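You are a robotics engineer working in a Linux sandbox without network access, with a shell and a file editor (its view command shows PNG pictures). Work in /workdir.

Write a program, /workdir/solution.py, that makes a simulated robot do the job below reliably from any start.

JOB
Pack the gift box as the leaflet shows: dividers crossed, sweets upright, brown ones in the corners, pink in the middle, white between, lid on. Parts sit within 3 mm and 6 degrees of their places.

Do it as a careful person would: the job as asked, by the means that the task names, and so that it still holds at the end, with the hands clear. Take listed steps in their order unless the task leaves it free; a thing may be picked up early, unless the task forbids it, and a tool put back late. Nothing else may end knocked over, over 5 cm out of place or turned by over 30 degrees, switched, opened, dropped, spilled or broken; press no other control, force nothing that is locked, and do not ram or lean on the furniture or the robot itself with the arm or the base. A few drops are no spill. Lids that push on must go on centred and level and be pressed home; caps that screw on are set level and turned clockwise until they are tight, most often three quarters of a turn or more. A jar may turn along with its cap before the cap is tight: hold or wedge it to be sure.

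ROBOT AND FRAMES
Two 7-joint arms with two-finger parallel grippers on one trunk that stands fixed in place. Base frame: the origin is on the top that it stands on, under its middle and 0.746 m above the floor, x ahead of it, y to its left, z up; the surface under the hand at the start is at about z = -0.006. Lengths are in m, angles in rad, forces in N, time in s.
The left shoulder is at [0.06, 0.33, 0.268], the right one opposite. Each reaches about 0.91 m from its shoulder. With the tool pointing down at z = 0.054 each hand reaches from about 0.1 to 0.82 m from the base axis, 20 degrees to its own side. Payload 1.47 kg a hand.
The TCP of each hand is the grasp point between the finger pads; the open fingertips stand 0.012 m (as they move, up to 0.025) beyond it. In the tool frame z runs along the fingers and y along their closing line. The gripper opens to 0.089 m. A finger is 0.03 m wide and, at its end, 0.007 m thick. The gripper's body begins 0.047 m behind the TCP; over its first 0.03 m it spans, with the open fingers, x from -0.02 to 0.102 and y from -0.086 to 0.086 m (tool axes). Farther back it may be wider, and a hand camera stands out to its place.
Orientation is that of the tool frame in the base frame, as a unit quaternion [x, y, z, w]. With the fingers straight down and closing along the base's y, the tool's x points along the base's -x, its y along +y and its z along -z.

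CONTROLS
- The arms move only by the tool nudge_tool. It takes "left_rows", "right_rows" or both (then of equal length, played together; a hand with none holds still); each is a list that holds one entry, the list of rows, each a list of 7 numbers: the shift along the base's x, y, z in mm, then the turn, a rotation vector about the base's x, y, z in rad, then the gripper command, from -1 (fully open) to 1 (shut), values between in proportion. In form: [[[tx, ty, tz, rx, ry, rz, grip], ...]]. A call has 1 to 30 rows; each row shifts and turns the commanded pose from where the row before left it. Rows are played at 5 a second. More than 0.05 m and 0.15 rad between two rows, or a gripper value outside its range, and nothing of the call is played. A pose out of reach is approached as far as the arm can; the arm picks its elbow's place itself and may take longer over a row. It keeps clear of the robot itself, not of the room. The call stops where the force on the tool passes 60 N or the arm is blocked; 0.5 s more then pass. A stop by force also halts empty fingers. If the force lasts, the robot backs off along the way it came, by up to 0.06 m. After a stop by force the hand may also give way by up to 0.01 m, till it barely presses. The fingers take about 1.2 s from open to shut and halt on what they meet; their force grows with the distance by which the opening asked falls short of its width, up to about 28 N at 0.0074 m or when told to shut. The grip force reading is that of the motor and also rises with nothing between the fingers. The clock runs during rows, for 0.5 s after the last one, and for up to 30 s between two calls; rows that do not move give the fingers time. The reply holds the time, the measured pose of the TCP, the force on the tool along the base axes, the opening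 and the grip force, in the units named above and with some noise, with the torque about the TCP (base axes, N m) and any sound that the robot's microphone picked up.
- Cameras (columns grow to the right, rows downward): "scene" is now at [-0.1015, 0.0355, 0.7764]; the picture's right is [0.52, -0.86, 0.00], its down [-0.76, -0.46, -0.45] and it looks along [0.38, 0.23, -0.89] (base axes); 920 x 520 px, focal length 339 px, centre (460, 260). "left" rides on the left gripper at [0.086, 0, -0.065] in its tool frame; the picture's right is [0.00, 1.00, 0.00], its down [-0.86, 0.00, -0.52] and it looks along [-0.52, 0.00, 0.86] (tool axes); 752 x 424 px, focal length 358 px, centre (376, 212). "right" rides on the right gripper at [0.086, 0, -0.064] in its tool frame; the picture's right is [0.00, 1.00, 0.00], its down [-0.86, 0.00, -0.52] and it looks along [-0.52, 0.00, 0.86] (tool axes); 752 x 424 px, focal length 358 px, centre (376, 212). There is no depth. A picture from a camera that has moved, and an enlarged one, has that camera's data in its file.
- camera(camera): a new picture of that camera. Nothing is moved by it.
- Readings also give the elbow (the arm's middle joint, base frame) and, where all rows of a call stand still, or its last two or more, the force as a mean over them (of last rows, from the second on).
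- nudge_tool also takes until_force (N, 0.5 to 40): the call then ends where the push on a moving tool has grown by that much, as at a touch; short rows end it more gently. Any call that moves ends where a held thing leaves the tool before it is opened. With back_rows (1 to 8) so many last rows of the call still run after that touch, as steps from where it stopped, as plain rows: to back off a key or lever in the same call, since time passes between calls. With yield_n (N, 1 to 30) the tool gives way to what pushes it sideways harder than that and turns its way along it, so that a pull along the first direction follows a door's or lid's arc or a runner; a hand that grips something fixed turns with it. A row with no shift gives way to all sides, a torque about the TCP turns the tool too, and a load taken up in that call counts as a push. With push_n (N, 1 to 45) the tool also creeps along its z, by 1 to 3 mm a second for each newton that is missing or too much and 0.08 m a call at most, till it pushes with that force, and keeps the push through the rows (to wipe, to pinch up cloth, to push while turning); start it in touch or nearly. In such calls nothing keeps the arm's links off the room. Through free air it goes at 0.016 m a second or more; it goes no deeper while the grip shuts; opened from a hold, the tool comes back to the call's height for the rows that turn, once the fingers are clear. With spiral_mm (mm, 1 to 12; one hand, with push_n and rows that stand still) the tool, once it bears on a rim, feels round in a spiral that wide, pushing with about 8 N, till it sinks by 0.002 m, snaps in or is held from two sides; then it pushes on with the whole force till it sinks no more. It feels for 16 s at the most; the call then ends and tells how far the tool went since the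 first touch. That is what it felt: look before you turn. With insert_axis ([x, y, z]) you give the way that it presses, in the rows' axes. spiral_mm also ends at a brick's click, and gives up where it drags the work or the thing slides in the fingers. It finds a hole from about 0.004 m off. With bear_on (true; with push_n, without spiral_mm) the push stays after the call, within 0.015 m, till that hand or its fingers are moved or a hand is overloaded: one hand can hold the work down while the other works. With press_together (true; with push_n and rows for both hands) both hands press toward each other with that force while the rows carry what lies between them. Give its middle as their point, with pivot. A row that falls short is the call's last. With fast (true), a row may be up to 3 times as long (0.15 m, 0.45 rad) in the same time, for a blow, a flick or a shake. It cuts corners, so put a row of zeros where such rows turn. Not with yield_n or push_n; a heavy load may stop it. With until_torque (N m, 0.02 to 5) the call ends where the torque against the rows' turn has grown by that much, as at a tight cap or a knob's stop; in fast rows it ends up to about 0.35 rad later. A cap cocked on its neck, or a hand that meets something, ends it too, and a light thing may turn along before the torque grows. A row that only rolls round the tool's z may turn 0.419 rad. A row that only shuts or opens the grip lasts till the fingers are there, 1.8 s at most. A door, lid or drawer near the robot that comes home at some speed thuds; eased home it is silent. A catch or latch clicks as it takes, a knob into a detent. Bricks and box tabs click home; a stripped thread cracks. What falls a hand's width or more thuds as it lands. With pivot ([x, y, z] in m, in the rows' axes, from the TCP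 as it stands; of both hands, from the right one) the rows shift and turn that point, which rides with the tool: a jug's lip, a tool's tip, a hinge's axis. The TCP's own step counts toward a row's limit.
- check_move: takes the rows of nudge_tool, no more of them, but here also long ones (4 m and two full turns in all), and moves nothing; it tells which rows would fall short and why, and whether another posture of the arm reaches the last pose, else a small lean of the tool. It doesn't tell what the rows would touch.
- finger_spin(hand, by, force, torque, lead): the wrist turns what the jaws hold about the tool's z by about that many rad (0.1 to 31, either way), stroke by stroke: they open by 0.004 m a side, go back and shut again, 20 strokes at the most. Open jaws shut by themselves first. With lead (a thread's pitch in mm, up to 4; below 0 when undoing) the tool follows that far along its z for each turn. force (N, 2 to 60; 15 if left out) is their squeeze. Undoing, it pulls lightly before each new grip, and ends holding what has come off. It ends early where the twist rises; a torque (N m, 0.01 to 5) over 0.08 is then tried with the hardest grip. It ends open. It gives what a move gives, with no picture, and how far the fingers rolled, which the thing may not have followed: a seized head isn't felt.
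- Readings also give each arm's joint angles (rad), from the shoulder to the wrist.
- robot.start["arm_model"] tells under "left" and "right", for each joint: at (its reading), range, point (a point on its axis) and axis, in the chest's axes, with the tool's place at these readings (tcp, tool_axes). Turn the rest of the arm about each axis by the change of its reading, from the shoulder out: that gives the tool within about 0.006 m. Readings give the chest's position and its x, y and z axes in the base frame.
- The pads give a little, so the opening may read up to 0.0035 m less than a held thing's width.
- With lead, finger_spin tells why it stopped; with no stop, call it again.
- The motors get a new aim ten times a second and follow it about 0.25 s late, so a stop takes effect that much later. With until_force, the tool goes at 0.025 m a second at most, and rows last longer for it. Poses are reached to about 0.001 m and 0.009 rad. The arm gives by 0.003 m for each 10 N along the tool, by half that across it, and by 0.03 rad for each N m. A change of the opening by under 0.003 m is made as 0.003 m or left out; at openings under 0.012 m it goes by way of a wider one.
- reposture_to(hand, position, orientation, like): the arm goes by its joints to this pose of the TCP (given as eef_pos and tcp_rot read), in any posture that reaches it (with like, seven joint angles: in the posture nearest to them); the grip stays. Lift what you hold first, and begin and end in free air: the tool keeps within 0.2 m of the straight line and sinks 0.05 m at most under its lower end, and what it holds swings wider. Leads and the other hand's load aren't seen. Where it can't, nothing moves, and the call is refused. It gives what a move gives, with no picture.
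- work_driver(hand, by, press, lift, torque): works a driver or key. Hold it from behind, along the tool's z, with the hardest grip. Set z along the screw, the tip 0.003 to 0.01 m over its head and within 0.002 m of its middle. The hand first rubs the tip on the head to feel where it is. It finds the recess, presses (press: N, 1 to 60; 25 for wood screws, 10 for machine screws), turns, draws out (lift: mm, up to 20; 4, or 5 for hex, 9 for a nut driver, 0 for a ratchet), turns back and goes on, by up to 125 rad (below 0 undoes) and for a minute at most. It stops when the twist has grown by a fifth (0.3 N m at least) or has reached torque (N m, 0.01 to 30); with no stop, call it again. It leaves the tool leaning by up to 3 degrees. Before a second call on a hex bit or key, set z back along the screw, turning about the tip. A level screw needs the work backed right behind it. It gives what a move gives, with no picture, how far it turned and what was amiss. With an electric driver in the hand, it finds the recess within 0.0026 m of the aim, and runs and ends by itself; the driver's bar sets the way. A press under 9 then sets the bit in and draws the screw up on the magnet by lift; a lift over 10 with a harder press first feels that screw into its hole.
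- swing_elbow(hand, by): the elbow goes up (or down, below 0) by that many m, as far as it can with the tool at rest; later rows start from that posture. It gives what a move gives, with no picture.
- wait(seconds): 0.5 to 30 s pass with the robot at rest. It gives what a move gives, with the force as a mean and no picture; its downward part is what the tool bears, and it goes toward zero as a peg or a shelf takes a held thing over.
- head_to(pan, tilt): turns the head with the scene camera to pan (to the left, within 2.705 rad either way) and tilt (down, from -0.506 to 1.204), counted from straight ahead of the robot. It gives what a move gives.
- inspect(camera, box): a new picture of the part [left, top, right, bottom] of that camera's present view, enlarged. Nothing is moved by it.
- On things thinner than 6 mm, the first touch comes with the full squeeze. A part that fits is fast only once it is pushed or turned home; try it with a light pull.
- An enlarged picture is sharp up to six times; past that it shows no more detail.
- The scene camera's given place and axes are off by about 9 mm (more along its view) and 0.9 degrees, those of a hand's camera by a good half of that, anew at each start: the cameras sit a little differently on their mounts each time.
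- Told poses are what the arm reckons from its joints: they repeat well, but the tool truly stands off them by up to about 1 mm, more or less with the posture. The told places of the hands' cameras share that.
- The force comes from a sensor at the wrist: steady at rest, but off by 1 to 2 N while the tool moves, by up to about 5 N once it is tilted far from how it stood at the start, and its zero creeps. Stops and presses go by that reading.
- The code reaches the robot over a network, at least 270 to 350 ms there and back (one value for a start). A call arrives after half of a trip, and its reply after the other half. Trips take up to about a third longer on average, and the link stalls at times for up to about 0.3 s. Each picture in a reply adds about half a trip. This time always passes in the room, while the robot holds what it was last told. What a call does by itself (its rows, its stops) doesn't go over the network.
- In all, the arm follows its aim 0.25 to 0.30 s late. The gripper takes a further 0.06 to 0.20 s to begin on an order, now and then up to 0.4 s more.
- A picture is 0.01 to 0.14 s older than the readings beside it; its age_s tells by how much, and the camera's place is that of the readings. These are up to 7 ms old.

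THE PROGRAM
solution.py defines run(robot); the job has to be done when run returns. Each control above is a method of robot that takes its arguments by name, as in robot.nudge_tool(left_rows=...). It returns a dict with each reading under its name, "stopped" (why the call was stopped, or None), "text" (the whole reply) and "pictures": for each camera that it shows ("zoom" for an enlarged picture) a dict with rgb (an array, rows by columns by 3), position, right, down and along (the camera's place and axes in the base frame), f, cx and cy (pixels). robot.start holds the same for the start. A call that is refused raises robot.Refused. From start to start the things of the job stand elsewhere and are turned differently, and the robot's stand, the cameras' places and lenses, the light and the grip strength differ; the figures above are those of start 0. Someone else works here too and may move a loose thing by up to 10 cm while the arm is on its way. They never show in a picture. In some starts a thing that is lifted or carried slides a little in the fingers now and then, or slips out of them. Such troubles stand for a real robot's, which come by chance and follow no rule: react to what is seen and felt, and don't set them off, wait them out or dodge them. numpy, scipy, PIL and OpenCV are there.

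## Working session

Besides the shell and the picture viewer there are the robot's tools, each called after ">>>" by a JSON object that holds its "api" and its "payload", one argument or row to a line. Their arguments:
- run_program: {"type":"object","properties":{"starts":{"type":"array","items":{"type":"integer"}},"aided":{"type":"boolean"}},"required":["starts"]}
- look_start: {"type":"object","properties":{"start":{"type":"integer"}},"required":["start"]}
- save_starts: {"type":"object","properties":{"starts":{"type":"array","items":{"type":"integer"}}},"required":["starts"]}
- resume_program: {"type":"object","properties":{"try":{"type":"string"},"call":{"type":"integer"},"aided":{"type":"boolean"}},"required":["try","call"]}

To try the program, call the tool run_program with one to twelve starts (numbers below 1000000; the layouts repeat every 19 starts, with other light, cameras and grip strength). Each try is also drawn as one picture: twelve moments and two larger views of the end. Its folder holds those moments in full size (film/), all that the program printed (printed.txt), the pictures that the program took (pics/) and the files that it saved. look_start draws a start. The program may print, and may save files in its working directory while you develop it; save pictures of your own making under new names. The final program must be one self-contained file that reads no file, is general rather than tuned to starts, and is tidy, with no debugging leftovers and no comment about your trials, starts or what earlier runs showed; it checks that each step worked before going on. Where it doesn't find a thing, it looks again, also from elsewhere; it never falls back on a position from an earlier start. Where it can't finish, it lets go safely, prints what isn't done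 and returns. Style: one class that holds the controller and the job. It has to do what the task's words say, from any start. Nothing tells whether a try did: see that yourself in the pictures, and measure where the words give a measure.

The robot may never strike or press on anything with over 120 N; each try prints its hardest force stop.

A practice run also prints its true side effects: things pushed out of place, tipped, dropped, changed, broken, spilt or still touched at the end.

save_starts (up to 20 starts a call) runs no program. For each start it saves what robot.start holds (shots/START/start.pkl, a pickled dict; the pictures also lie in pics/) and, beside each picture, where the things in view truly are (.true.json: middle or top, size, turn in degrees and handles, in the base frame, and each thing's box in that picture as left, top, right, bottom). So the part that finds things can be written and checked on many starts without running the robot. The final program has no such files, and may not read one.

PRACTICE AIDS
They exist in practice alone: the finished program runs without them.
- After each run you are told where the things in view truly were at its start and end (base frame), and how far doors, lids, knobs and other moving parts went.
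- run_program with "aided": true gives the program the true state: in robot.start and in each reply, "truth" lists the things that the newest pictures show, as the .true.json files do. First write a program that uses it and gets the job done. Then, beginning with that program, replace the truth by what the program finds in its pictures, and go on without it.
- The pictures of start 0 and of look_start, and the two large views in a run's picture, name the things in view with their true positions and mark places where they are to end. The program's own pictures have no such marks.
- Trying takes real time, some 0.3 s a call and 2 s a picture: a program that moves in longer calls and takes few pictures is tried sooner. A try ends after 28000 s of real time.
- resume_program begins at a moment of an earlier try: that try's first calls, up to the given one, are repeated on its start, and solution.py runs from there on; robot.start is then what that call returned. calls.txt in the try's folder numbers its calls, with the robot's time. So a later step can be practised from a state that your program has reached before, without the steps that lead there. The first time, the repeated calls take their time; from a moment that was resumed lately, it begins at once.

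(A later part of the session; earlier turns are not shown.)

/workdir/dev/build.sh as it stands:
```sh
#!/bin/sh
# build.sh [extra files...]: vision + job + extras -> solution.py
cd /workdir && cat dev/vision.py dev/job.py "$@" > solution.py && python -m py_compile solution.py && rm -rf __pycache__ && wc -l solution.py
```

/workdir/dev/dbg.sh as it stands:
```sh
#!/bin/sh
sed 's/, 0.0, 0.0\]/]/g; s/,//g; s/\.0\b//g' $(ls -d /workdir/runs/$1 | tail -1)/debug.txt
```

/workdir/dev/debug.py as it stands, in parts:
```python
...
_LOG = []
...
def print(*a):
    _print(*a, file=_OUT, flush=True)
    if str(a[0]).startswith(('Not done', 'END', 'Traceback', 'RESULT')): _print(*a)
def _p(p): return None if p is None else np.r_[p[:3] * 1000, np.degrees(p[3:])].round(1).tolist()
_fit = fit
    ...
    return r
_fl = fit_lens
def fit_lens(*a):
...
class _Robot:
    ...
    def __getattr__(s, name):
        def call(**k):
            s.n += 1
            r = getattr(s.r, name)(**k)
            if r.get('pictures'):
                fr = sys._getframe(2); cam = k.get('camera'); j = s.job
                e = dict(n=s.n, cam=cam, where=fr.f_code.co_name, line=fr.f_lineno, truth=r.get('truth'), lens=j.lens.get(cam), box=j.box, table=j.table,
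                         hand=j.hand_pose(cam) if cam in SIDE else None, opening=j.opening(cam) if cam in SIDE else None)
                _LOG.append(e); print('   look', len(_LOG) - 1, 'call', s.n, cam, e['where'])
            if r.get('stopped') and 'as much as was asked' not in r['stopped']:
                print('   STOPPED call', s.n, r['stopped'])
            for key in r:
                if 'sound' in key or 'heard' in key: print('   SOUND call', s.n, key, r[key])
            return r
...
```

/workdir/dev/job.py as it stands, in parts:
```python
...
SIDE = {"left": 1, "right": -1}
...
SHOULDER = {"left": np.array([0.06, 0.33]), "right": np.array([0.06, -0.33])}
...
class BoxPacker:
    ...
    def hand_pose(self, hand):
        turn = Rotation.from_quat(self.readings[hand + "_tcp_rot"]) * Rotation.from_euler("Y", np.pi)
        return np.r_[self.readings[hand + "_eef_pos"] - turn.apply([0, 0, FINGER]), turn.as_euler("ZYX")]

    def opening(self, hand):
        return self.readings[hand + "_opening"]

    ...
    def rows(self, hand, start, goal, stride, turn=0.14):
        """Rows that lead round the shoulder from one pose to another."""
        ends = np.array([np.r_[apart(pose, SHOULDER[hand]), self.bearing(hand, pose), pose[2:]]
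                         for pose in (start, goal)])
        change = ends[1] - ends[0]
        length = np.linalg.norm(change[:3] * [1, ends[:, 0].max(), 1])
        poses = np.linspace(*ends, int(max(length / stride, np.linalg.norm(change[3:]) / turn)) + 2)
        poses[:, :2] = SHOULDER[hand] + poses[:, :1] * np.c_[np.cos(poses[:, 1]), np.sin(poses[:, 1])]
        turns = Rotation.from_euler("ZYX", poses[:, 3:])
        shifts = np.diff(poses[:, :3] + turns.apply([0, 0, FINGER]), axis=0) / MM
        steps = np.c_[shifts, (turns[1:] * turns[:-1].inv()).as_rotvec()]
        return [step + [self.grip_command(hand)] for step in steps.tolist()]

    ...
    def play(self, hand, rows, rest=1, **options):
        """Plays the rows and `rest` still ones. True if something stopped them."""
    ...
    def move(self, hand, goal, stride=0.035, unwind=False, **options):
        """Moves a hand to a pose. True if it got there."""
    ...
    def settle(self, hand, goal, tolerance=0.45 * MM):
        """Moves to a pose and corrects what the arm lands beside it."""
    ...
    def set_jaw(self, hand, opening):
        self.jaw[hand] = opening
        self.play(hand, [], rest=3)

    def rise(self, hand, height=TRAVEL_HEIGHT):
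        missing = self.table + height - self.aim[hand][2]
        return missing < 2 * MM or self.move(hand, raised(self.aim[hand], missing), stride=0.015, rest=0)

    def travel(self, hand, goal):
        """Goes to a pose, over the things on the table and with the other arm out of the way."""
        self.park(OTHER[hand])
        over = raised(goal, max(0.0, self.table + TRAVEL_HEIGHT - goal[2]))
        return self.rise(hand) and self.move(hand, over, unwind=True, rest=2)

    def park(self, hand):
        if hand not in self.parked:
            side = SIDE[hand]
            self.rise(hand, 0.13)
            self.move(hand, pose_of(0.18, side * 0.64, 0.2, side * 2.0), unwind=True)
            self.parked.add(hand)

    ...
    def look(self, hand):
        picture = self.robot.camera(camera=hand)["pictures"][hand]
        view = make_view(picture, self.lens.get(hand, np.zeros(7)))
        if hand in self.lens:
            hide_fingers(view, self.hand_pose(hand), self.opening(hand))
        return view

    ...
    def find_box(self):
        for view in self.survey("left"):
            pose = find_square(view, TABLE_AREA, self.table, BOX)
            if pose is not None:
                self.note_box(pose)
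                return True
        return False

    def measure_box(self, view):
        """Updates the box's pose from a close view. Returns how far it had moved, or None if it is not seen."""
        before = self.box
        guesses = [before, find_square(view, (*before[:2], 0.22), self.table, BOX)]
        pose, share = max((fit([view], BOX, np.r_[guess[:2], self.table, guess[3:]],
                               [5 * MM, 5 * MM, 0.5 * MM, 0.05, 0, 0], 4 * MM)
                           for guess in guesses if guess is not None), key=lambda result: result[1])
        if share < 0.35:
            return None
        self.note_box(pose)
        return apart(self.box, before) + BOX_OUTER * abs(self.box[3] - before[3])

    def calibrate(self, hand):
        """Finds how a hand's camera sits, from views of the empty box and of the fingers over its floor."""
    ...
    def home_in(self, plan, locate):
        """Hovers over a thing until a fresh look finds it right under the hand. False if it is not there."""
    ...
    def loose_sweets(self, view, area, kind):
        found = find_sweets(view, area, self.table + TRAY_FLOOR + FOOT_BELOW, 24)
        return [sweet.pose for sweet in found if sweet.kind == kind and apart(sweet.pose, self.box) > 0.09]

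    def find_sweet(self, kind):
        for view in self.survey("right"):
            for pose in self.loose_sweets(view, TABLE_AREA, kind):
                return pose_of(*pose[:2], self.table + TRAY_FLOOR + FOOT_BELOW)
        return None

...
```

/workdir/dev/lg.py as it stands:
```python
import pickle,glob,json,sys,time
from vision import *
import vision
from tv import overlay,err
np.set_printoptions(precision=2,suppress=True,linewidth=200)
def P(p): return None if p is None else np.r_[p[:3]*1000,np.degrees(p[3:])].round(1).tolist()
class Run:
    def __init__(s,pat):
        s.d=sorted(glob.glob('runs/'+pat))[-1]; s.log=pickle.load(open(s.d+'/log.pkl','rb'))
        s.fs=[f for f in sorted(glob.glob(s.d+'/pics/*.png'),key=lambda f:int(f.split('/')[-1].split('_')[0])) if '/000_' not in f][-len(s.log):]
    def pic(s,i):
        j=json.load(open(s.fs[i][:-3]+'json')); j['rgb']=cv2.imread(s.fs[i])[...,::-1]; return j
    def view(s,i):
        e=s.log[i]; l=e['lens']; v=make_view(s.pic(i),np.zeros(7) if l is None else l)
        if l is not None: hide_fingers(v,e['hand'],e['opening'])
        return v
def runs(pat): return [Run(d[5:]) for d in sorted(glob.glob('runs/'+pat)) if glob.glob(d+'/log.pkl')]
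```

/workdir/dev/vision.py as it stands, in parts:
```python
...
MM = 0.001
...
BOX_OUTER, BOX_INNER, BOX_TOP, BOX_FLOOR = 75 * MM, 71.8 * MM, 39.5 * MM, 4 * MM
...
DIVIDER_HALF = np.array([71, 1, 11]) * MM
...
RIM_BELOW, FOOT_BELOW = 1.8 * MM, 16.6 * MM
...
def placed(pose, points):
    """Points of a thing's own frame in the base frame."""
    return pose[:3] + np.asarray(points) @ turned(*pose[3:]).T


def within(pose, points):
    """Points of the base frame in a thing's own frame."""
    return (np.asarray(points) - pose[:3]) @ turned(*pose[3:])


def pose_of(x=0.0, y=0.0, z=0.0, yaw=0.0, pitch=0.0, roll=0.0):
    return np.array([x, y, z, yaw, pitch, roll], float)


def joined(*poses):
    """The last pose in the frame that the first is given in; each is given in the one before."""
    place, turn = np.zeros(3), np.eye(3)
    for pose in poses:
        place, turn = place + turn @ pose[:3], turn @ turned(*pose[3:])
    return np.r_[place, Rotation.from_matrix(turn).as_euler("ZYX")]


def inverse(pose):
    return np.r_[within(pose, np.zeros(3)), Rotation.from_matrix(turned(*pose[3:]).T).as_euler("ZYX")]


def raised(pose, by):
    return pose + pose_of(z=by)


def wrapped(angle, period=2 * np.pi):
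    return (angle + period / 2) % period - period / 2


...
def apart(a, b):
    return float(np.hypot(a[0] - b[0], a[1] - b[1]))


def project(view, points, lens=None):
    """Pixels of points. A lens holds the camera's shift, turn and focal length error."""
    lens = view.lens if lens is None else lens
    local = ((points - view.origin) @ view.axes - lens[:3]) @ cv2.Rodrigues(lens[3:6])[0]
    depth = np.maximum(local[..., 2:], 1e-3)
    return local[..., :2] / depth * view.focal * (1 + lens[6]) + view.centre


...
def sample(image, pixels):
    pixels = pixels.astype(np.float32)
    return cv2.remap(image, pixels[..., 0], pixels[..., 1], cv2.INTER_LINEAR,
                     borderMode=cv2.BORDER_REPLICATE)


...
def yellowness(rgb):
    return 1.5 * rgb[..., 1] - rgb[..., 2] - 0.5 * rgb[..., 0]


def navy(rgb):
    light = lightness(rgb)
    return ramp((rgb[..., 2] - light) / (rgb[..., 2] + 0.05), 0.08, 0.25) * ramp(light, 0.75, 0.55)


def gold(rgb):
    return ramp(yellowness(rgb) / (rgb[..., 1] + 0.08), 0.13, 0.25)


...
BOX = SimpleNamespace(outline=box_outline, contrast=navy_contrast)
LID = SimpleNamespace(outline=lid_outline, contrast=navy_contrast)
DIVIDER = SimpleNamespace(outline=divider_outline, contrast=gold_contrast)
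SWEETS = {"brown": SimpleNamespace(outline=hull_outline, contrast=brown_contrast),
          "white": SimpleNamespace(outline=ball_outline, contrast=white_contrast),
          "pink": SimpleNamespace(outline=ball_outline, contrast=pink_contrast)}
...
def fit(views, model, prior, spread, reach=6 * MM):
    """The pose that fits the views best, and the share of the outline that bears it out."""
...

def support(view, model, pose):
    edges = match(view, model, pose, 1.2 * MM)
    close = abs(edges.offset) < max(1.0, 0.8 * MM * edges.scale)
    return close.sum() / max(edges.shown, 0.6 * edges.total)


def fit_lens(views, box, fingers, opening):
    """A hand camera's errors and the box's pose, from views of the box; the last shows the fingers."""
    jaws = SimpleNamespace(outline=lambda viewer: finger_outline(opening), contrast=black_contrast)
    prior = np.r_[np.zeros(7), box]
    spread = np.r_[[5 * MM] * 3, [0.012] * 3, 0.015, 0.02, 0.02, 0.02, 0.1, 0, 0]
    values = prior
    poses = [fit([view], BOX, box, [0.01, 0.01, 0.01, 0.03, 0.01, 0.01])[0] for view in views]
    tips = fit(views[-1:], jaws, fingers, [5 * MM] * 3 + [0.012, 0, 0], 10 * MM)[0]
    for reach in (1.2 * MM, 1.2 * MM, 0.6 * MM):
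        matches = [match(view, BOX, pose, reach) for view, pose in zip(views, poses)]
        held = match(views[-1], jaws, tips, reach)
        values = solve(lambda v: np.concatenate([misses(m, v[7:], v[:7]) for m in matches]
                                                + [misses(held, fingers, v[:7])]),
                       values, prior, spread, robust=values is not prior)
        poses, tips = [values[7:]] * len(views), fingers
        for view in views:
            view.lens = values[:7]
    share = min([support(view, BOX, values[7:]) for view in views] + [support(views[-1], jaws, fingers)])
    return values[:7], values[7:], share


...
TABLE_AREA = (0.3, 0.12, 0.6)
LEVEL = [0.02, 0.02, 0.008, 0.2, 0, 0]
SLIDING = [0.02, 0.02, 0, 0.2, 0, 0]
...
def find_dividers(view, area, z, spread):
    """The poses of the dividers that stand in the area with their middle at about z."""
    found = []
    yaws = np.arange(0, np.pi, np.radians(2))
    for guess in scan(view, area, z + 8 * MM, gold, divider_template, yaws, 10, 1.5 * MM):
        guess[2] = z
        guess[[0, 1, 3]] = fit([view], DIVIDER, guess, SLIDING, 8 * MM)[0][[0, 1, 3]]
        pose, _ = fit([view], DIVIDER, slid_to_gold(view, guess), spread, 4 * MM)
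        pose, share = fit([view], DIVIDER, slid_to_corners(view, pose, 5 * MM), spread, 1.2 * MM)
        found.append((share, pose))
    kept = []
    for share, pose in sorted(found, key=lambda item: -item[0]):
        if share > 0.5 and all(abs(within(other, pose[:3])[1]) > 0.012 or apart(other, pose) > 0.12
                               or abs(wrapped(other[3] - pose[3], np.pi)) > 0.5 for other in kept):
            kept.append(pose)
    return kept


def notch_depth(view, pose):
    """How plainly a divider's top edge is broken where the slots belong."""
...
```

```bash
cd /workdir && python - <<'E'
s=open('dev/vision.py').read()
s=s.replace("yellowness(rgb) / (rgb[..., 1] + 0.08), 0.13, 0.25)","yellowness(rgb) / (np.minimum(rgb[..., 1], 0.8) + 0.08), 0.13, 0.25)")
s=s.replace('''    tips = fit(views[-1:], jaws, fingers, [5 * MM] * 3 + [0.012, 0, 0], 10 * MM)[0]
''','''    guesses = [joined(fingers, pose_of(x * MM, y * MM)) for x in range(-12, 13, 4) for y in range(-12, 13, 4)]
    tips, _ = best_fit(views[-1], jaws, guesses, [5 * MM] * 3 + [0.012, 0, 0], 4 * MM)
''')
s=s.replace('''def support(view, model, pose):''','''def best_fit(view, model, guesses, spread, reach):
    return max((fit([view], model, guess, spread, reach) for guess in guesses), key=lambda result: result[1])


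def support(view, model, pose):''')
s=s.replace('''        found.append((share, pose))
    kept = []''','''        beside = [[x, y, -DIVIDER_HALF[2]] for x in np.linspace(-0.06, 0.06, 13) for y in (-0.025, 0.025)]
        if share > 0.6 and navy(sample(view.rgb, project(view, placed(pose, [beside])))).mean() < 0.25:
            found.append((share, pose))
    kept = []''')
s=s.replace('''        if share > 0.5 and all(abs(within(other, pose[:3])[1]) > 0.012 or apart(other, pose) > 0.12
                               or abs(wrapped(other[3] - pose[3], np.pi)) > 0.5 for other in kept):''','''        if all(abs(within(other, pose[:3])[1]) > 0.012 or apart(other, pose) > 0.12 for other in kept):''')
open('dev/vision.py','w').write(s)
s=open('dev/job.py').read()
a=s.index('        """Rows that lead round'); b=s.index('        turns = Rotation.from_euler("ZYX", poses')
s=s[:a]+'''        """Rows that lead from one pose to another, straight but for a bow round the arm's own foot."""
        def path(count):
            poses = np.linspace(start, goal, count + 1)
            offsets = poses[:, :2] - SHOULDER[hand]
            radii = np.linalg.norm(offsets, axis=1, keepdims=True)
            least = np.linspace(*np.minimum(radii[[0, -1]], 0.28), count + 1)
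            poses[:, :2] += offsets * (np.maximum(least / radii, 1) - 1)
            return poses

        length = 40 * np.linalg.norm(np.diff(path(40)[:, :3], axis=0), axis=1).max()
        poses = path(int(max(length / stride, np.linalg.norm(goal[3:] - start[3:]) / turn)) + 1)
'''+s[b:]
s=s.replace('''        pose, share = max((fit([view], BOX, np.r_[guess[:2], self.table, guess[3:]],
                               [5 * MM, 5 * MM, 0.5 * MM, 0.05, 0, 0], 4 * MM)
                           for guess in guesses if guess is not None), key=lambda result: result[1])
''','''        guesses = [pose_of(*guess[:2], self.table, guess[3]) for guess in guesses if guess is not None]
        pose, share = best_fit(view, BOX, guesses, [5 * MM, 5 * MM, 0.5 * MM, 0.05, 0, 0], 4 * MM)
''')
open('dev/job.py','w').write(s)
s=open('dev/debug.py').read()
s=s.replace("            for key in r:\n","            if name == 'check_move' and 'every row' not in r['text']: print('   check', list(k), r['text'][:330].replace('\\n', ' '))\n            for key in r:\n")
s=s.replace("_fl = fit_lens","""_bf = best_fit
def best_fit(view, model, guesses, *a):
    r = _bf(view, model, guesses, *a); fr = sys._getframe(1)
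    if 'self' in fr.f_locals:
        name = [n for n, m in dict(BOX=BOX, LID=LID, DIV=DIVIDER, **SWEETS).items() if m is model] or ['?']
        print('    fit', fr.f_code.co_name, name[0], _p(r[0]), 'd', _p(r[0] - guesses[0]), round(float(r[1]), 2))
        _LOG[-1].setdefault('fits', []).append((name[0], np.array(guesses[0]), r[0], view.origin, view.axes))
    return r
_fl = fit_lens""")
open('dev/debug.py','w').write(s)
E
cat > dev/q.py <<'E'
from lg import *
r=Run('010_start9'); vs=[r.view(i) for i in(1,2,3)]; e=r.log[3]; t=time.time()
print(fit_lens(vs,e['box'],joined(e['hand'],pose_of(z=.0039)),e['opening']),time.time()-t)
r=Run('010_start14'); v=r.view(9); e=r.log[9]
D=find_dividers(v,(*e['hand'][:2],.14),e['table']+.017,SLIDING); print([(P(d)[:4],round(support(v,DIVIDER,d),2),round(float(notch_depth(v,d)),2)) for d in D])
for r in runs('010*'):
    print(r.d,[len(find_dividers(r.view(i),TABLE_AREA,e['table']+.017,LEVEL)) for i,e in enumerate(r.log[:26]) if e['cam']=='scene'])
E
python dev/q.py
cat > dev/x2.py <<'E'
def _main(j):
    j.robot.head_to(pan=0.0, tilt=1.1)
    for hand in SIDE: j.move(hand, np.r_[0.35, j.aim[hand][1], 0.28, j.aim[hand][3:]])
    j.find_box(); h = 'right'
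    j.calibrate(h) or j.calibrate(h)
    s = j.find_sweet('pink'); s[3] = -.6; j.jaw[h] = .044
    plan = SimpleNamespace(hand=h, thing=s, grip=pose_of(z=.013 - FOOT_BELOW))
    j.home_in(plan, lambda v, n: pose_of(*j.loose_sweets(v, (*n[:2], .15), 'pink')[0][:3], n[3]))
    j.settle(h, joined(plan.thing, plan.grip)); j.set_jaw(h, .0295)
    p = joined(j.box, pose_of(z=BOX_FLOOR + FOOT_BELOW)); p[3] = -.4
    j.travel(h, p); j.measure_box(j.look(h)); p[:2] = j.box[:2]
    j.settle(h, raised(joined(p, plan.grip), .001)); j.set_jaw(h, .044)
    rng = np.random.default_rng(int(abs(s[0]) * 1e6)); R = []
    def see(p):
        v = j.look(h); return _fit([v], SWEETS['pink'], p, [.005, .005, 0, 0, 0, 0], .006)
    p, sh = see(p)
    for k in range(60):
        tips, ask, rel, back = rng.choice([.013, .015, .017]), rng.choice([.0294, .030, .0306]), rng.choice([.0335, .036]), rng.choice([0, .008])
        j.jaw[h] = .042
        if k % 6 == 5: p[3] = -.4 - rng.random() * .7
        g = joined(p, pose_of(-back, 0, tips - FOOT_BELOW)); j.settle(h, g); h0 = j.hand_pose(h)
        j.set_jaw(h, ask)
        j.settle(h, raised(g, .023 - tips)); h1 = j.hand_pose(h)
        o, f = j.opening(h), j.readings[h + '_grasp_force']
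        j.set_jaw(h, rel)
        exp = joined(h1, joined(inverse(h0), p) * [1, 0, 1, 0, 0, 0]); exp[2:] = p[2:]
        p, sh = see(exp)
        R.append([tips, ask, rel, back, h1[2] - h0[2], o, f / 1000, *within(exp, p[:3])[:2], sh / 1000]); print('T', np.array(R[-1]) * 1000)
    pickle.dump(np.array(R) * 1000, open('R.pkl', 'wb'))
    j.rise(h); j.robot.head_to(pan=2.0, tilt=0)
E
dev/build.sh dev/debug.py dev/x2.py
```

```text
(array([ 0.01,  0.  , -0.  , -0.  ,  0.  ,  0.  , -0.01]), array([ 0.3 ,  0.02, -0.01,  0.28,  0.  ,  0.  ]), np.float64(0.7700534759358288)) 0.7509126663208008
[([208.5, 168.5, 9.9, 103.3], np.float64(0.9), 1.66), ([296.5, 189.7, 9.9, 103.4], np.float64(0.88), 0.03), ([164.1, 158.4, 9.9, 103.3], np.float64(0.84), 1.14), ([252.5, 179.6, 9.9, 103.4], np.float64(0.81), 0.05)]
runs/010_start1 [4, 4, 4, 4]
runs/010_start13 [4, 0, 4, 4, 4]
runs/010_start14 [4, 4, 4]
runs/010_start18 [4, 4, 4, 4]
runs/010_start3 [4, 4, 4, 4]
runs/010_start9 [4]
1131 solution.py
```

>>> {"api": "run_program", "payload": {
  "starts": [3,9,13,14],
  "aided": true
}}

```text
start 3: the program ran to its end; ended at 931 s after 628 calls; force stops 0; side effects: none; picture: runs/011_start3/film.png
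truly, at the start (base frame, m): 
truly, at the end (base frame, m): 
END t 928.3 calls 628

start 9: the program ran to its end; ended at 846 s after 577 calls; force stops 0; side effects: none; picture: runs/011_start9/film.png
truly, at the start (base frame, m): 
truly, at the end (base frame, m): gift box middle [0.274, 0.13, 0.013], turned -74.0 degrees; gold divider middle [0.311, 0.278, 0.01], turned -112.0 degrees; gold divider middle [0.36, 0.281, 0.01], turned -112.0 degrees; gold divider middle [0.394, 0.245, 0.01], turned -112.0 degrees; gold divider middle [0.436, 0.229, 0.01], turned -112.0 degrees; chocolate sweet middle [0.245, -0.144, 0.013], turned 133.0 degrees; chocolate sweet middle [0.232, -0.207, 0.013], turned 180.0 degrees; chocolate sweet middle [0.218, -0.269, 0.013], turned -133.0 degrees; chocolate sweet middle [0.308, -0.157, 0.013], turned -86.0 degrees; coconut sweet middle [0.294, -0.22, 0.013], turned -39.0 degrees; coconut sweet middle [0.281, -0.283, 0.013], turned 8.0 degrees; coconut sweet middle [0.37, -0.171, 0.013], turned 55.0 degrees; coconut sweet middle [0.357, -0.233, 0.013], turned 102.0 degrees; strawberry sweet middle [0.334, -0.297, 0.012], turned 161.0 degrees; gift box lid middle [0.352, 0.472, 0.014], turned -59.0 degrees; slotted board middle [0.375, 0.256, 0.001], turned -112.0 degrees
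END t 842.7 calls 577

start 13: the program ran to its end; ended at 937 s after 616 calls; force stops 0; side effects: none; picture: runs/011_start13/film.png
truly, at the start (base frame, m): 
truly, at the end (base frame, m): 
END t 933.8 calls 616

start 14: the program ran to its end; ended at 662 s after 460 calls; force stops 0; side effects: none; picture: runs/011_start14/film.png
truly, at the start (base frame, m): 
truly, at the end (base frame, m): 
END t 659.2 calls 460
```

```bash
cd /workdir && for s in 9 14; do dev/dbg.sh 011_start$s | grep -v "look\|settle" | head -14; done; cat > dev/q.py <<'E'
from lg import *
R=np.vstack([pickle.load(open(f,'rb')) for f in sorted(glob.glob('runs/011*/R.pkl'))]); print((R[:,9]>.8).reshape(4,-1).sum(1))
R=R[R[:,9]>.8]; e=np.hypot(R[:,7],R[:,8])
def rep(n,m): print(n,m.sum(),'force %.1f..%.1f'%(R[m,6].min(),R[m,6].max()),'mean',R[m,7:9].mean(0),'sd',R[m,7:9].std(0),'med/90/max',np.percentile(e[m],[50,90,100]))
for t in(13,15,17):
    for a in(29.4,30,30.6): rep((t,a),(R[:,0]==t)&(abs(R[:,1]-a)<.1))
g=R[:,6]>.7
for t in(13,15,17): rep(('tips',t),g&(R[:,0]==t))
for t in(33.5,36): rep(('rel',t),g&(R[:,2]==t))
for t in(0,8): rep(('back',t),g&(R[:,3]==t))
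for a,b in((-1,.7),(.7,2),(2,3.5),(3.5,9)): rep(('f',a),(R[:,6]>a)&(R[:,6]<=b))
E
python dev/q.py
```

```text
>> find_box [] call 3 t 4.8
>> calibrate ['right'] call 6 t 14.7
    lens [7.3 3.1 -2.8 -0.2 0.4 -0.2] -0.0024 [304.3 21.3 -6.6 16.1] 0.7868852459016393
>> find_sweet ['pink'] call 15 t 37.3
>> home_in [] call 19 t 49.1
   STOPPED call 28 stopped in row 3 (right hand): the held thing left the tool; the commanded pose is now the measured one
   STOPPED call 29 stopped in row 4 (right hand): the held thing left the tool; the commanded pose is now the measured one
   SHORT call 29 right [342.7 -295.8 68.4 -34.4] [342.6 -296.1 63.8 -34.2 -0.3 0.3]
    fit measure_box BOX [304.3 21.3 -6.6 16.1] d [0 0 0 0] 0
T [15.  29.4 33.5  8.   7.7 29.6  0.1  0.   0.   0. ]
T [17.  30.6 36.   0.   5.3 30.4  0.1  0.   0.   0. ]
T [17.  30.  36.   0.   6.1 29.6  0.1  0.   0.   0. ]
T [17.  29.4 36.   8.   5.5 29.6  0.   0.   0.   0. ]
T [17.  30.6 33.5  8.   6.1 30.4  0.2  0.   0.   0. ]
>> find_box [] call 3 t 4.6
>> calibrate ['right'] call 7 t 18.8
    lens [-3 -1.2 7 0.4 0.4 0.1] -0.0038 [339.7 -8.8 -7.2 -4.5] 0.7710843373493976
>> find_sweet ['pink'] call 16 t 40
>> home_in [] call 19 t 50.3
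    fit measure_box BOX [339.9 -9.2 -7.3 -4.5] d [0.1 -0.4 -0.1 0] 0.88
T [17.   29.4  33.5   0.    5.8  29.7   0.1   0.2  -1.31  0.88]
   STOPPED call 52 stopped in row 3 (right hand): the held thing left the tool; the commanded pose is now the measured one
   SHORT call 52 right [338.2 -9.9 19.8 -22.9] [338.2 -10 17.6 -23 0.2 -0]
T [13.   29.4  33.5   0.    7.8  29.7   0.1   0.31 -1.57  0.87]
T [13.   30.   36.    8.    9.7  30.7   2.6  -0.34 -0.07  0.88]
T [17.   30.   36.    0.    6.4  30.4   0.1   0.44  0.01  0.87]
T [17.   29.4  33.5   0.    6.   29.7   0.   -0.35 -0.53  0.9 ]
T [13.   30.   33.5   0.   10.3  31.7   2.1  -0.46  1.42  0.85]
[ 1 54  0  0]
(13, 29.4) 6 force 0.1..4.1 mean [0.07 0.14] sd [0.23 1.09] med/90/max [0.72 1.74 1.89]
(13, 30) 11 force 0.1..2.8 mean [-0.13  0.45] sd [0.42 1.06] med/90/max [0.73 2.04 2.79]
(13, 30.6) 5 force 0.1..1.5 mean [0.23 0.45] sd [0.4 1.1] med/90/max [0.92 1.87 1.95]
(15, 29.4) 3 force 0.3..2.1 mean [-0.07 -1.15] sd [0.17 1.36] med/90/max [0.29 2.52 3.08]
(15, 30) 4 force 0.1..1.3 mean [-0.17 -0.23] sd [0.48 0.16] med/90/max [0.39 0.83 0.97]
(15, 30.6) 7 force 0.0..0.1 mean [-0.05 -0.45] sd [0.23 0.47] med/90/max [0.54 1.04 1.44]
(17, 29.4) 5 force 0.0..1.1 mean [-0.1 -0.3] sd [0.24 0.65] med/90/max [0.64 1.07 1.33]
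(17, 30) 8 force 0.0..0.1 mean [-0.08 -0.08] sd [0.43 0.76] med/90/max [0.66 1.24 1.64]
(17, 30.6) 6 force 0.0..0.1 mean [-0.08 -0.03] sd [0.64 0.38] med/90/max [0.73 0.97 1.19]
('tips', 13) 17 force 1.1..4.1 mean [-0.01  0.54] sd [0.32 1.04] med/90/max [0.56 1.99 2.79]
('tips', 15) 3 force 0.8..2.1 mean [-0.07 -1.13] sd [0.17 1.37] med/90/max [0.24 2.51 3.08]
('tips', 17) 1 force 1.1..1.1 mean [0.02 0.68] sd [0. 0.] med/90/max [0.68 0.68 0.68]
('rel', 33.5) 9 force 0.8..4.1 mean [-0.01  0.48] sd [0.32 1.59] med/90/max [1.09 2.85 3.08]
('rel', 36) 12 force 1.1..3.6 mean [-0.03  0.18] sd [0.27 0.83] med/90/max [0.38 1.78 1.95]
('back', 0) 11 force 0.8..4.1 mean [0.   0.56] sd [0.26 1.4 ] med/90/max [1.09 2.04 3.08]
('back', 8) 10 force 1.3..3.1 mean [-0.05  0.03] sd [0.33 0.91] med/90/max [0.35 0.97 2.79]
('f', -1) 34 force 0.0..0.5 mean [-0.07 -0.24] sd [0.47 0.66] med/90/max [0.61 1.4  1.75]
('f', 0.7) 8 force 0.8..1.9 mean [-0.03  0.07] sd [0.32 1.5 ] med/90/max [0.73 2.35 3.08]
('f', 2) 11 force 2.1..3.1 mean [-0.03  0.45] sd [0.28 1.04] med/90/max [0.41 1.89 2.79]
('f', 3.5) 2 force 3.6..4.1 mean [0.05 0.52] sd [0.23 0.56] med/90/max [0.69 1.01 1.09]
```

View /workdir/runs/011_start9/film.png

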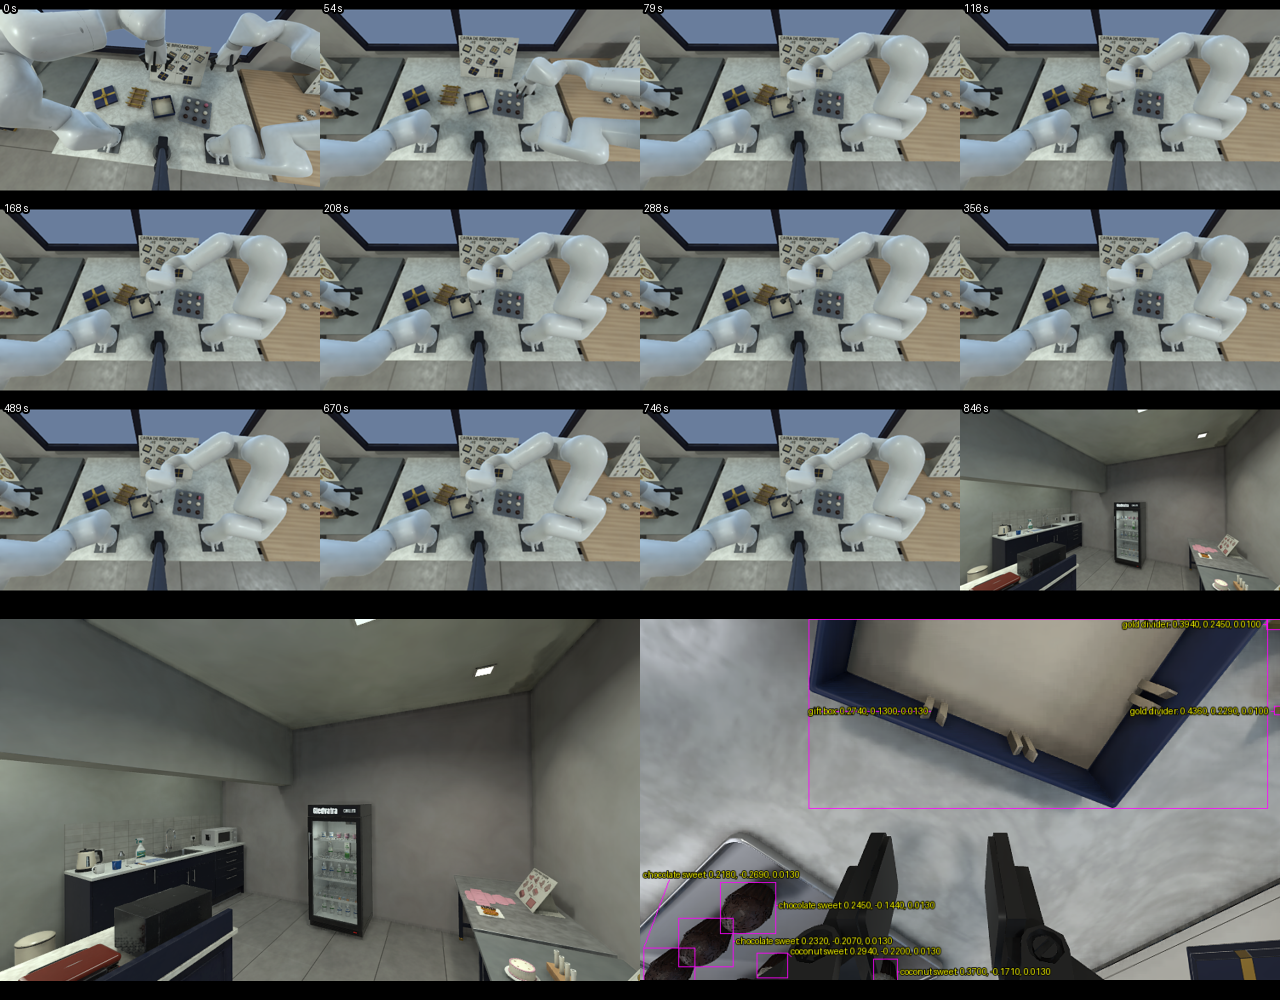

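```bash
cd /workdir && python - <<'E'
s=open('dev/x2.py').read()
s=s.replace("z=.013 - FOOT","z=.016 - FOOT").replace("j.set_jaw(h, .0295)","j.set_jaw(h, .0283); print('first', j.opening(h), j.readings[h + '_grasp_force'])")
s=s.replace("j.travel(h, p); j.measure","assert j.travel(h, p); j.measure")
s=s.replace("rng.choice([.013, .015, .017]), rng.choice([.0294, .030, .0306]), rng.choice([.0335, .036])","rng.choice([.015, .0165, .018]), rng.choice([.0278, .0283, .0288]), rng.choice([.032, .035])")
s=s.replace("range(60)","range(36)")
s=s.replace('''        R.append([tips, ask, rel, back, h1[2] - h0[2], o, f / 1000, *within(exp, p[:3])[:2], sh / 1000])''','''        e1 = within(exp, p[:3])[:2]
        if sh < .5: break
        pinch, drag = rng.choice([.024, .0255, .027]), rng.choice([-.003, 0, .003])
        j.set_jaw(h, pinch); f2 = j.readings[h + '_grasp_force']; fz = j.readings[h + '_ft_force'][2]
        if drag: j.move(h, joined(j.aim[h], pose_of(drag)), stride=.001)
        h2 = j.hand_pose(h); j.set_jaw(h, .033)
        exp = joined(h2, joined(inverse(h1), p) * [1, 0, 1, 0, 0, 0]); exp[2:] = p[2:]
        p, _ = see(exp)
        R.append([tips, ask, rel, back, h0[2] - p[2] + FOOT_BELOW, o, f / 1000, *e1, sh / 1000, pinch, drag, h1[2] - p[2] + FOOT_BELOW, f2 / 1000, fz / 1000, *within(exp, p[:3])[:2]])''')
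s=s.replace("'pink'","KIND").replace("    j.find_box()","    KIND = ['pink', 'white', 'brown'][int(j.robot.start['pictures']['scene']['f'] * 10) % 3]; print('KIND', KIND)\n    j.find_box()")
s=s.replace("j.loose_sweets(v, (*n[:2], .15), KIND)[0][:3]","min(j.loose_sweets(v, (*n[:2], .15), KIND), key=lambda q: apart(q, n))[:3]")
open('dev/x2.py','w').write(s)
E
dev/build.sh dev/debug.py dev/x2.py; for s in 3 13; do dev/dbg.sh 011_start$s | grep -v "look\|settle" | sed -n 5,10p; done
```

```text
1140 solution.py
>> home_in [] call 18 t 46.2
   STOPPED call 27 stopped in row 3 (right hand): the held thing left the tool; the commanded pose is now the measured one
    fit measure_box BOX [364.6 2.4 -1.8 11.4] d [0.1 -0.7 -0.1 0] 0.87
T [17.   30.6  33.5   8.    5.2  30.3   0.1   0.1   2.59  0.71]
T [15.   30.6  33.5   8.    7.7  30.3   0.1  -0.46 -0.16  0.63]
T [15.   29.4  33.5   8.    8.   29.1   0.   -1.23  2.01  0.63]
>> home_in [] call 18 t 49.9
   STOPPED call 25 stopped in row 3 (right hand): the held thing left the tool; the commanded pose is now the measured one
    fit measure_box BOX [386.2 -35.5 -4.7 6.9] d [-0 -0 0 0] 0.87
T [15.   30.   36.    0.    8.   30.4   0.3  -0.96 -0.12  0.98]
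   STOPPED call 48 stopped in row 3 (right hand): the held thing left the tool; the commanded pose is now the measured one
T [13.   30.   33.5   8.   10.2  30.4   0.2   0.24 -0.21  0.55]
```

>>> {"api": "run_program", "payload": {
  "starts": [3,9,13,14,1,18],
  "aided": true
}}

```text
start 3: the program ran to its end; ended at 64 s after 27 calls; force stops 0; side effects: none; picture: runs/012_start3/film.png
truly, at the start (base frame, m): 
truly, at the end (base frame, m): 
Traceback (most recent call last):
  File "solution.py", line 1096, in run
    _main(r.job)
    ~~~~~^^^^^^^
  File "solution.py", line 1113, in _main
    assert j.travel(h, p); j.measure_box(j.look(h)); p[:2] = j.box[:2]
           ~~~~~~~~^^^^^^
AssertionError

END t 63.9 calls 27

start 9: the program ran to its end; ended at 801 s after 539 calls; force stops 0; side effects: none; picture: runs/012_start9/film.png
truly, at the start (base frame, m): 
truly, at the end (base frame, m): 
END t 798.1 calls 539

start 13: the program ran to its end; ended at 809 s after 525 calls; force stops 0; side effects: none; picture: runs/012_start13/film.png
truly, at the start (base frame, m): 
truly, at the end (base frame, m): 
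END t 806.6 calls 525

start 14: the program ran to its end; ended at 701 s after 484 calls; force stops 0; side effects: none; picture: runs/012_start14/film.png
truly, at the start (base frame, m): 
truly, at the end (base frame, m): 
END t 697.9 calls 484

start 1: the program ran to its end; ended at 727 s after 505 calls; force stops 0; side effects: none; picture: runs/012_start1/film.png
truly, at the start (base frame, m): 
truly, at the end (base frame, m): gift box middle [0.364, 0.045, 0.016], turned -4.0 degrees; chocolate sweet middle [0.199, -0.113, 0.015], turned 138.0 degrees; chocolate sweet middle [0.364, 0.04, 0.015], turned -138.0 degrees; chocolate sweet middle [0.183, -0.24, 0.015], turned -128.0 degrees; chocolate sweet middle [0.263, -0.121, 0.015], turned -81.0 degrees; coconut sweet middle [0.255, -0.184, 0.015], turned -34.0 degrees; coconut sweet middle [0.247, -0.248, 0.015], turned 13.0 degrees; coconut sweet middle [0.326, -0.128, 0.015], turned 60.0 degrees; coconut sweet middle [0.318, -0.192, 0.015], turned 107.0 degrees; strawberry sweet middle [0.31, -0.255, 0.015], turned 154.0 degrees; gift box lid middle [0.464, 0.441, 0.016], turned 77.0 degrees; leaflet middle [0.603, 0.004, 0.128], turned -89.0 degrees; steel sweet tray middle [0.255, -0.184, 0.0], turned -97.0 degrees
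END t 724.1 calls 505

start 18: the program ran to its end; ended at 741 s after 486 calls; force stops 0; side effects: none; picture: runs/012_start18/film.png
truly, at the start (base frame, m): 
truly, at the end (base frame, m): 
END t 737.9 calls 486
```

```bash
cd /workdir && for s in 3 9 13 14 1 18; do dev/dbg.sh 012_start$s | grep "KIND\|first\|STOPPED" | cut -c1-42 | tr -s ' \n' ' '; echo; done; cat > dev/q.py <<'E'
from lg import *
Rs=[pickle.load(open(f,'rb')) for f in sorted(glob.glob('runs/012*/R.pkl'))]
R=np.vstack(Rs); e=np.hypot(R[:,7],R[:,8])
def rep(n,m):
    if m.sum(): print(n,m.sum(),'force',np.percentile(R[m,6],[0,10,50,90,100]),'sd',R[m,7:9].std(0),'med/90/max',np.percentile(e[m],[50,90,100]))
for lo,hi in((13,15),(15,16),(16,17),(17,18),(18,20)):
    for a in(27.8,28.3,28.8): rep((lo,a),(R[:,4]>lo)&(R[:,4]<=hi)&(abs(R[:,1]-a)<.1))
g=R[:,6]>.7
for t in(32,35): rep(('rel',t),g&(R[:,2]==t))
for t in(0,8): rep(('back',t),g&(R[:,3]==t))
for r in Rs: print(np.median(r[:,6]),r[:,7:9].std(0),r[:,15:17].std(0))
for p in(24,25.5,27):
    for d in(-3,0,3):
        m=(abs(R[:,10]-p)<.1)&(R[:,11]==d); print(p,d,m.sum(),'f',np.percentile(R[m,13],[0,50,100]),'fz',R[m,14].max(),'mean',R[m,15:17].mean(0),'sd',R[m,15:17].std(0),'max',abs(R[m,15:17]).max(0))
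E
python dev/q.py
```

```text
KIND pink first 0.0291 1.4 STOPPED call 27 stopped in row 10 (righ 
KIND pink first 0.0293 3.1 STOPPED call 93 stopped in row 3 (right STOPPED call 487 stopped in row 1 (righ 
KIND brown first 0.0299 3.5 
KIND pink first 0.029 2.4 STOPPED call 206 stopped in row 3 (righ STOPPED call 432 stopped in row 3 (righ 
KIND brown first 0.0292 2.7 
KIND white first 0.0295 3.5 
(13, 27.8) 14 force [1.5  2.53 4.3  6.98 7.2 ] sd [1.71 1.28] med/90/max [1.38 2.66 6.04]
(13, 28.3) 14 force [0.   1.64 3.2  5.32 6.  ] sd [0.62 0.72] med/90/max [0.35 1.86 2.64]
(13, 28.8) 11 force [0.6 1.5 3.7 7.2 7.4] sd [2.   0.87] med/90/max [0.68 2.   6.82]
(15, 27.8) 14 force [2.1  3.32 4.25 7.87 8.  ] sd [0.26 1.01] med/90/max [0.42 2.39 2.55]
(15, 28.3) 12 force [2.8  2.85 4.25 6.26 7.1 ] sd [0.7  1.21] med/90/max [0.95 2.36 2.48]
(15, 28.8) 9 force [0.7  0.86 1.3  4.24 4.8 ] sd [0.46 1.06] med/90/max [0.99 1.98 2.05]
(16, 27.8) 19 force [0.   1.86 3.2  6.6  7.3 ] sd [0.23 0.77] med/90/max [0.31 1.14 2.97]
(16, 28.3) 18 force [0.1  0.45 2.05 3.91 4.9 ] sd [0.47 0.72] med/90/max [0.53 1.2  1.96]
(16, 28.8) 16 force [0.4  0.8  1.65 2.65 3.4 ] sd [0.21 0.67] med/90/max [0.41 1.23 1.87]
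(17, 27.8) 6 force [0.6  1.75 3.05 4.1  4.1 ] sd [0.49 0.63] med/90/max [0.9  1.35 1.55]
(17, 28.3) 14 force [0.1  0.2  1.9  3.14 3.2 ] sd [0.32 0.4 ] med/90/max [0.33 0.79 1.11]
(17, 28.8) 9 force [0.   0.   0.1  1.04 1.6 ] sd [0.67 0.98] med/90/max [0.91 1.8  2.4 ]
(18, 27.8) 7 force [0.7  0.76 1.5  2.48 2.6 ] sd [0.2  0.36] med/90/max [0.29 0.96 1.05]
(18, 28.3) 8 force [0.   0.28 0.95 1.72 2.  ] sd [0.13 0.28] med/90/max [0.3  0.43 0.49]
(18, 28.8) 9 force [0.   0.   0.1  0.54 1.1 ] sd [0.4  0.59] med/90/max [0.72 1.16 1.41]
('rel', 32) 67 force [0.9 1.5 3.4 7.1 8. ] sd [1.19 0.85] med/90/max [0.47 2.09 6.82]
('rel', 35) 80 force [0.8  1.09 2.7  4.94 7.4 ] sd [0.51 0.96] med/90/max [0.45 2.05 2.97]
('back', 0) 64 force [0.9  1.43 2.9  5.72 7.8 ] sd [0.49 1.04] med/90/max [0.53 2.06 2.97]
('back', 8) 83 force [0.8  1.02 3.2  6.6  8.  ] sd [1.1 0.8] med/90/max [0.45 1.99 6.82]
3.05 [0.48 0.5 ] [2.11 0.38]
3.85 [1.54 0.29] [2.22 0.39]
2.55 [0.45 1.13] [1.91 0.64]
2.45 [0.38 1.01] [2.2  0.69]
1.35 [0.57 0.84] [1.72 0.56]
24 -3 22 f [0.  0.1 2.6] fz 0.8 mean [ 1.9  -0.03] sd [1.11 0.33] max [3.21 0.94]
24 0 22 f [0.   0.25 1.2 ] fz 1.1 mean [-0.01 -0.11] sd [0.14 0.31] max [0.34 0.9 ]
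24 3 22 f [0.  0.3 4.8] fz 1.3 mean [-1.16 -0.2 ] sd [1.22 0.31] max [3.04 1.12]
25.5 -3 19 f [ 0.   0.1 12.4] fz 0.6 mean [2.1  0.13] sd [2.25 0.51] max [6.69 1.14]
25.5 0 26 f [0.  0.1 0.4] fz 0.7 mean [ 0.   -0.19] sd [0.13 0.47] max [0.33 1.05]
25.5 3 10 f [0.  0.1 0.8] fz 0.7 mean [-2.66 -0.55] sd [0.49 0.43] max [3.37 1.29]
27 -3 18 f [0.  0.1 0.7] fz 0.4 mean [ 2.85 -0.22] sd [0.58 1.07] max [4.05 1.9 ]
27 0 21 f [0.  0.1 8.6] fz 0.6 mean [-0.24 -0.03] sd [1.33 0.73] max [6.14 1.65]
27 3 20 f [0.  0.1 0.2] fz 0.6 mean [-2.94 -0.19] sd [0.54 0.75] max [3.94 1.48]
```

```bash
cd /workdir && cat > dev/x3.py <<'E'
def _main(j):
    j.robot.head_to(pan=0.0, tilt=1.1)
    for hand in SIDE: j.move(hand, np.r_[0.35, j.aim[hand][1], 0.28, j.aim[hand][3:]])
    j.find_box(); h = 'right'; KIND = 'pink'
    j.calibrate(h) or j.calibrate(h)
    s = j.find_sweet(KIND); s[3] = -.3; j.jaw[h] = .044
    plan = SimpleNamespace(hand=h, thing=s, grip=pose_of(z=.016 - FOOT_BELOW))
    j.home_in(plan, lambda v, n: pose_of(*j.loose_sweets(v, (*n[:2], .15), KIND)[0][:3], n[3]))
    p = plan.thing
    def probe(yaw, tips, ask):
        j.settle(h, joined(p, pose_of(z=tips - FOOT_BELOW, yaw=np.radians(yaw)))); j.set_jaw(h, ask); j.play(h, [], rest=2)
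        o, f = j.opening(h) * 1000, j.readings[h + '_grasp_force']; j.set_jaw(h, .04)
        p[:2] = _fit([j.look(h)], SWEETS[KIND], p, [.005, .005, 0, 0, 0, 0], .004)[0][:2]
        t = [t['yaw'] for t in _LOG[-1]['truth'] or [] if 'straw' in t['name']]
        print('T', yaw, round(tips * 1000, 1), round(o, 1), f, t); return o
    for tips in (.004, .006, .008, .01, .011, .012, .013, .014, .015, .016, .017, .018, .019, .02): probe(0, tips, .028)
    for yaw in range(0, -95, -5): probe(yaw, .010, .029)
    for yaw in range(-90, 1, 6): probe(yaw, .0155, .0278)
    j.rise(h); j.park(h); j.robot.head_to(pan=2.0, tilt=0)
E
dev/build.sh dev/debug.py dev/x3.py
```

```text
1120 solution.py
```

>>> {"api": "run_program", "payload": {
  "starts": [1,3,14],
  "aided": true
}}

```text
start 1: the program ran to its end; ended at 565 s after 392 calls; force stops 0; side effects: none; picture: runs/013_start1/film.png
truly, at the start (base frame, m): 
truly, at the end (base frame, m): gift box middle [0.364, 0.045, 0.016], turned -4.0 degrees; chocolate sweet middle [0.199, -0.113, 0.015], turned 138.0 degrees; chocolate sweet middle [0.191, -0.176, 0.015], turned -175.0 degrees; chocolate sweet middle [0.183, -0.24, 0.015], turned -128.0 degrees; chocolate sweet middle [0.263, -0.121, 0.015], turned -81.0 degrees; coconut sweet middle [0.255, -0.184, 0.015], turned -34.0 degrees; coconut sweet middle [0.247, -0.248, 0.015], turned 13.0 degrees; coconut sweet middle [0.326, -0.128, 0.015], turned 60.0 degrees; coconut sweet middle [0.318, -0.192, 0.015], turned 107.0 degrees; strawberry sweet middle [0.306, -0.259, 0.015], turned 154.0 degrees; gift box lid middle [0.464, 0.441, 0.016], turned 77.0 degrees; spiked wheel middle [0.334, -0.941, 0.003], turned -21.0 degrees
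END t 562.4 calls 392

start 3: the program ran to its end; ended at 600 s after 401 calls; force stops 0; side effects: sweet strawberry1 broken; picture: runs/013_start3/film.png
truly, at the start (base frame, m): 
truly, at the end (base frame, m): 
END t 596.8 calls 401

start 14: the program ran to its end; ended at 543 s after 375 calls; force stops 0; side effects: none; picture: runs/013_start14/film.png
truly, at the start (base frame, m): 
truly, at the end (base frame, m): 
END t 540.5 calls 375
```

```bash
cd /workdir && paste <(grep ^T runs/013_start1/debug.txt | cut -c3-) <(grep ^T runs/013_start3/debug.txt | cut -d' ' -f4-) <(grep ^T runs/013_start14/debug.txt| cut -d' ' -f4-) | tr -d '[]'
```

```text
0 4.0 30.2 4.8 	29.7 2.1 	30.7 5.6 
0 6.0 30.2 5.6 	27.9 0.0 	31.4 5.8 
0 8.0 30.2 5.3 	27.9 0.1 	31.4 5.9 
0 10.0 30.2 5.5 	27.9 0.1 	31.4 5.8 
0 11.0 30.2 5.8 	27.9 0.0 	31.4 5.7 
0 12.0 30.2 5.9 	27.9 0.0 	30.7 5.5 
0 13.0 30.2 5.0 	27.9 0.0 	30.7 5.1 
0 14.0 29.9 4.7 	27.9 0.0 	30.4 4.4 
0 15.0 29.2 4.1 	27.9 0.2 	30.0 4.4 
0 16.0 29.2 2.2 	27.9 0.0 	29.7 4.6 
0 17.0 28.8 1.3 	27.9 0.0 	29.0 2.1 
0 18.0 28.8 1.7 	27.9 0.0 	29.0 2.3 
0 19.0 28.4 0.8 	27.9 0.0 	28.7 1.6 
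0 20.0 28.1 0.0 	27.9 0.1 	27.7 0.7 
0 10.0 31.0 3.0 	29.1 0.0 	31.4 4.5 
-5 10.0 31.3 4.0 	29.1 0.1 	31.4 3.2 
-10 10.0 31.3 4.8 	29.1 0.1 	30.7 2.8 
-15 10.0 31.3 4.4 	29.1 0.1 	31.4 3.7 
-20 10.0 31.0 3.8 	29.1 0.0 	31.4 5.0 
-25 10.0 30.2 2.3 	29.1 0.0 	31.7 3.9 
-30 10.0 31.0 3.0 	29.1 0.0 	31.4 4.8 
-35 10.0 31.3 2.9 	29.1 0.0 	31.4 2.7 
-40 10.0 31.0 5.5 	29.1 0.0 	30.7 2.9 
-45 10.0 31.3 3.7 	29.7 0.4 	31.4 3.0 
-50 10.0 30.2 3.2 	29.7 0.3 	31.4 6.1 
-55 10.0 29.9 2.4 	29.1 0.8 	31.4 5.4 
-60 10.0 30.2 2.8 	29.7 0.5 	31.7 3.7 
-65 10.0 31.0 3.2 	29.1 0.1 	30.7 4.6 
-70 10.0 31.0 3.4 	29.1 0.1 	30.7 2.7 
-75 10.0 31.0 3.8 	29.7 0.6 	31.4 3.2 
-80 10.0 30.2 2.9 	29.7 0.8 	31.4 5.6 
-85 10.0 29.9 2.8 	29.7 0.4 	31.4 5.4 
-90 10.0 31.0 3.4 	29.1 0.5 	31.7 4.1 
-90 15.5 29.2 3.2 	28.5 0.7 	29.7 3.8 
-84 15.5 28.8 2.8 	28.8 0.1 	30.0 3.0 
-78 15.5 29.2 4.1 	27.9 0.3 	29.7 5.0 
-72 15.5 29.5 3.4 	27.9 0.1 	29.0 2.2 
-66 15.5 29.5 2.8 	27.9 0.0 	29.0 3.1 
-60 15.5 28.4 2.1 	27.9 0.0 	30.0 3.4 
-54 15.5 28.4 0.7 	27.9 0.0 	30.0 4.7 
-48 15.5 28.8 2.5 	27.9 0.1 	30.0 3.3 
-42 15.5 29.2 3.9 	27.9 0.0 	29.0 4.4 
-36 15.5 29.2 3.1 	27.9 0.0 	29.0 2.9 
-30 15.5 28.8 2.7 	27.9 0.0 	29.7 2.9 
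-24 15.5 28.4 1.6 	27.9 0.0 	30.0 3.6 
-18 15.5 28.8 1.6 	27.9 0.1 	29.7 4.3 
-12 15.5 28.8 2.7 	27.9 0.0 	29.7 3.7 
-6 15.5 29.2 2.8 	27.9 0.0 	29.0 4.0 
0 15.5 28.8 2.6 	27.9 0.0 	30.0 3.6 
```

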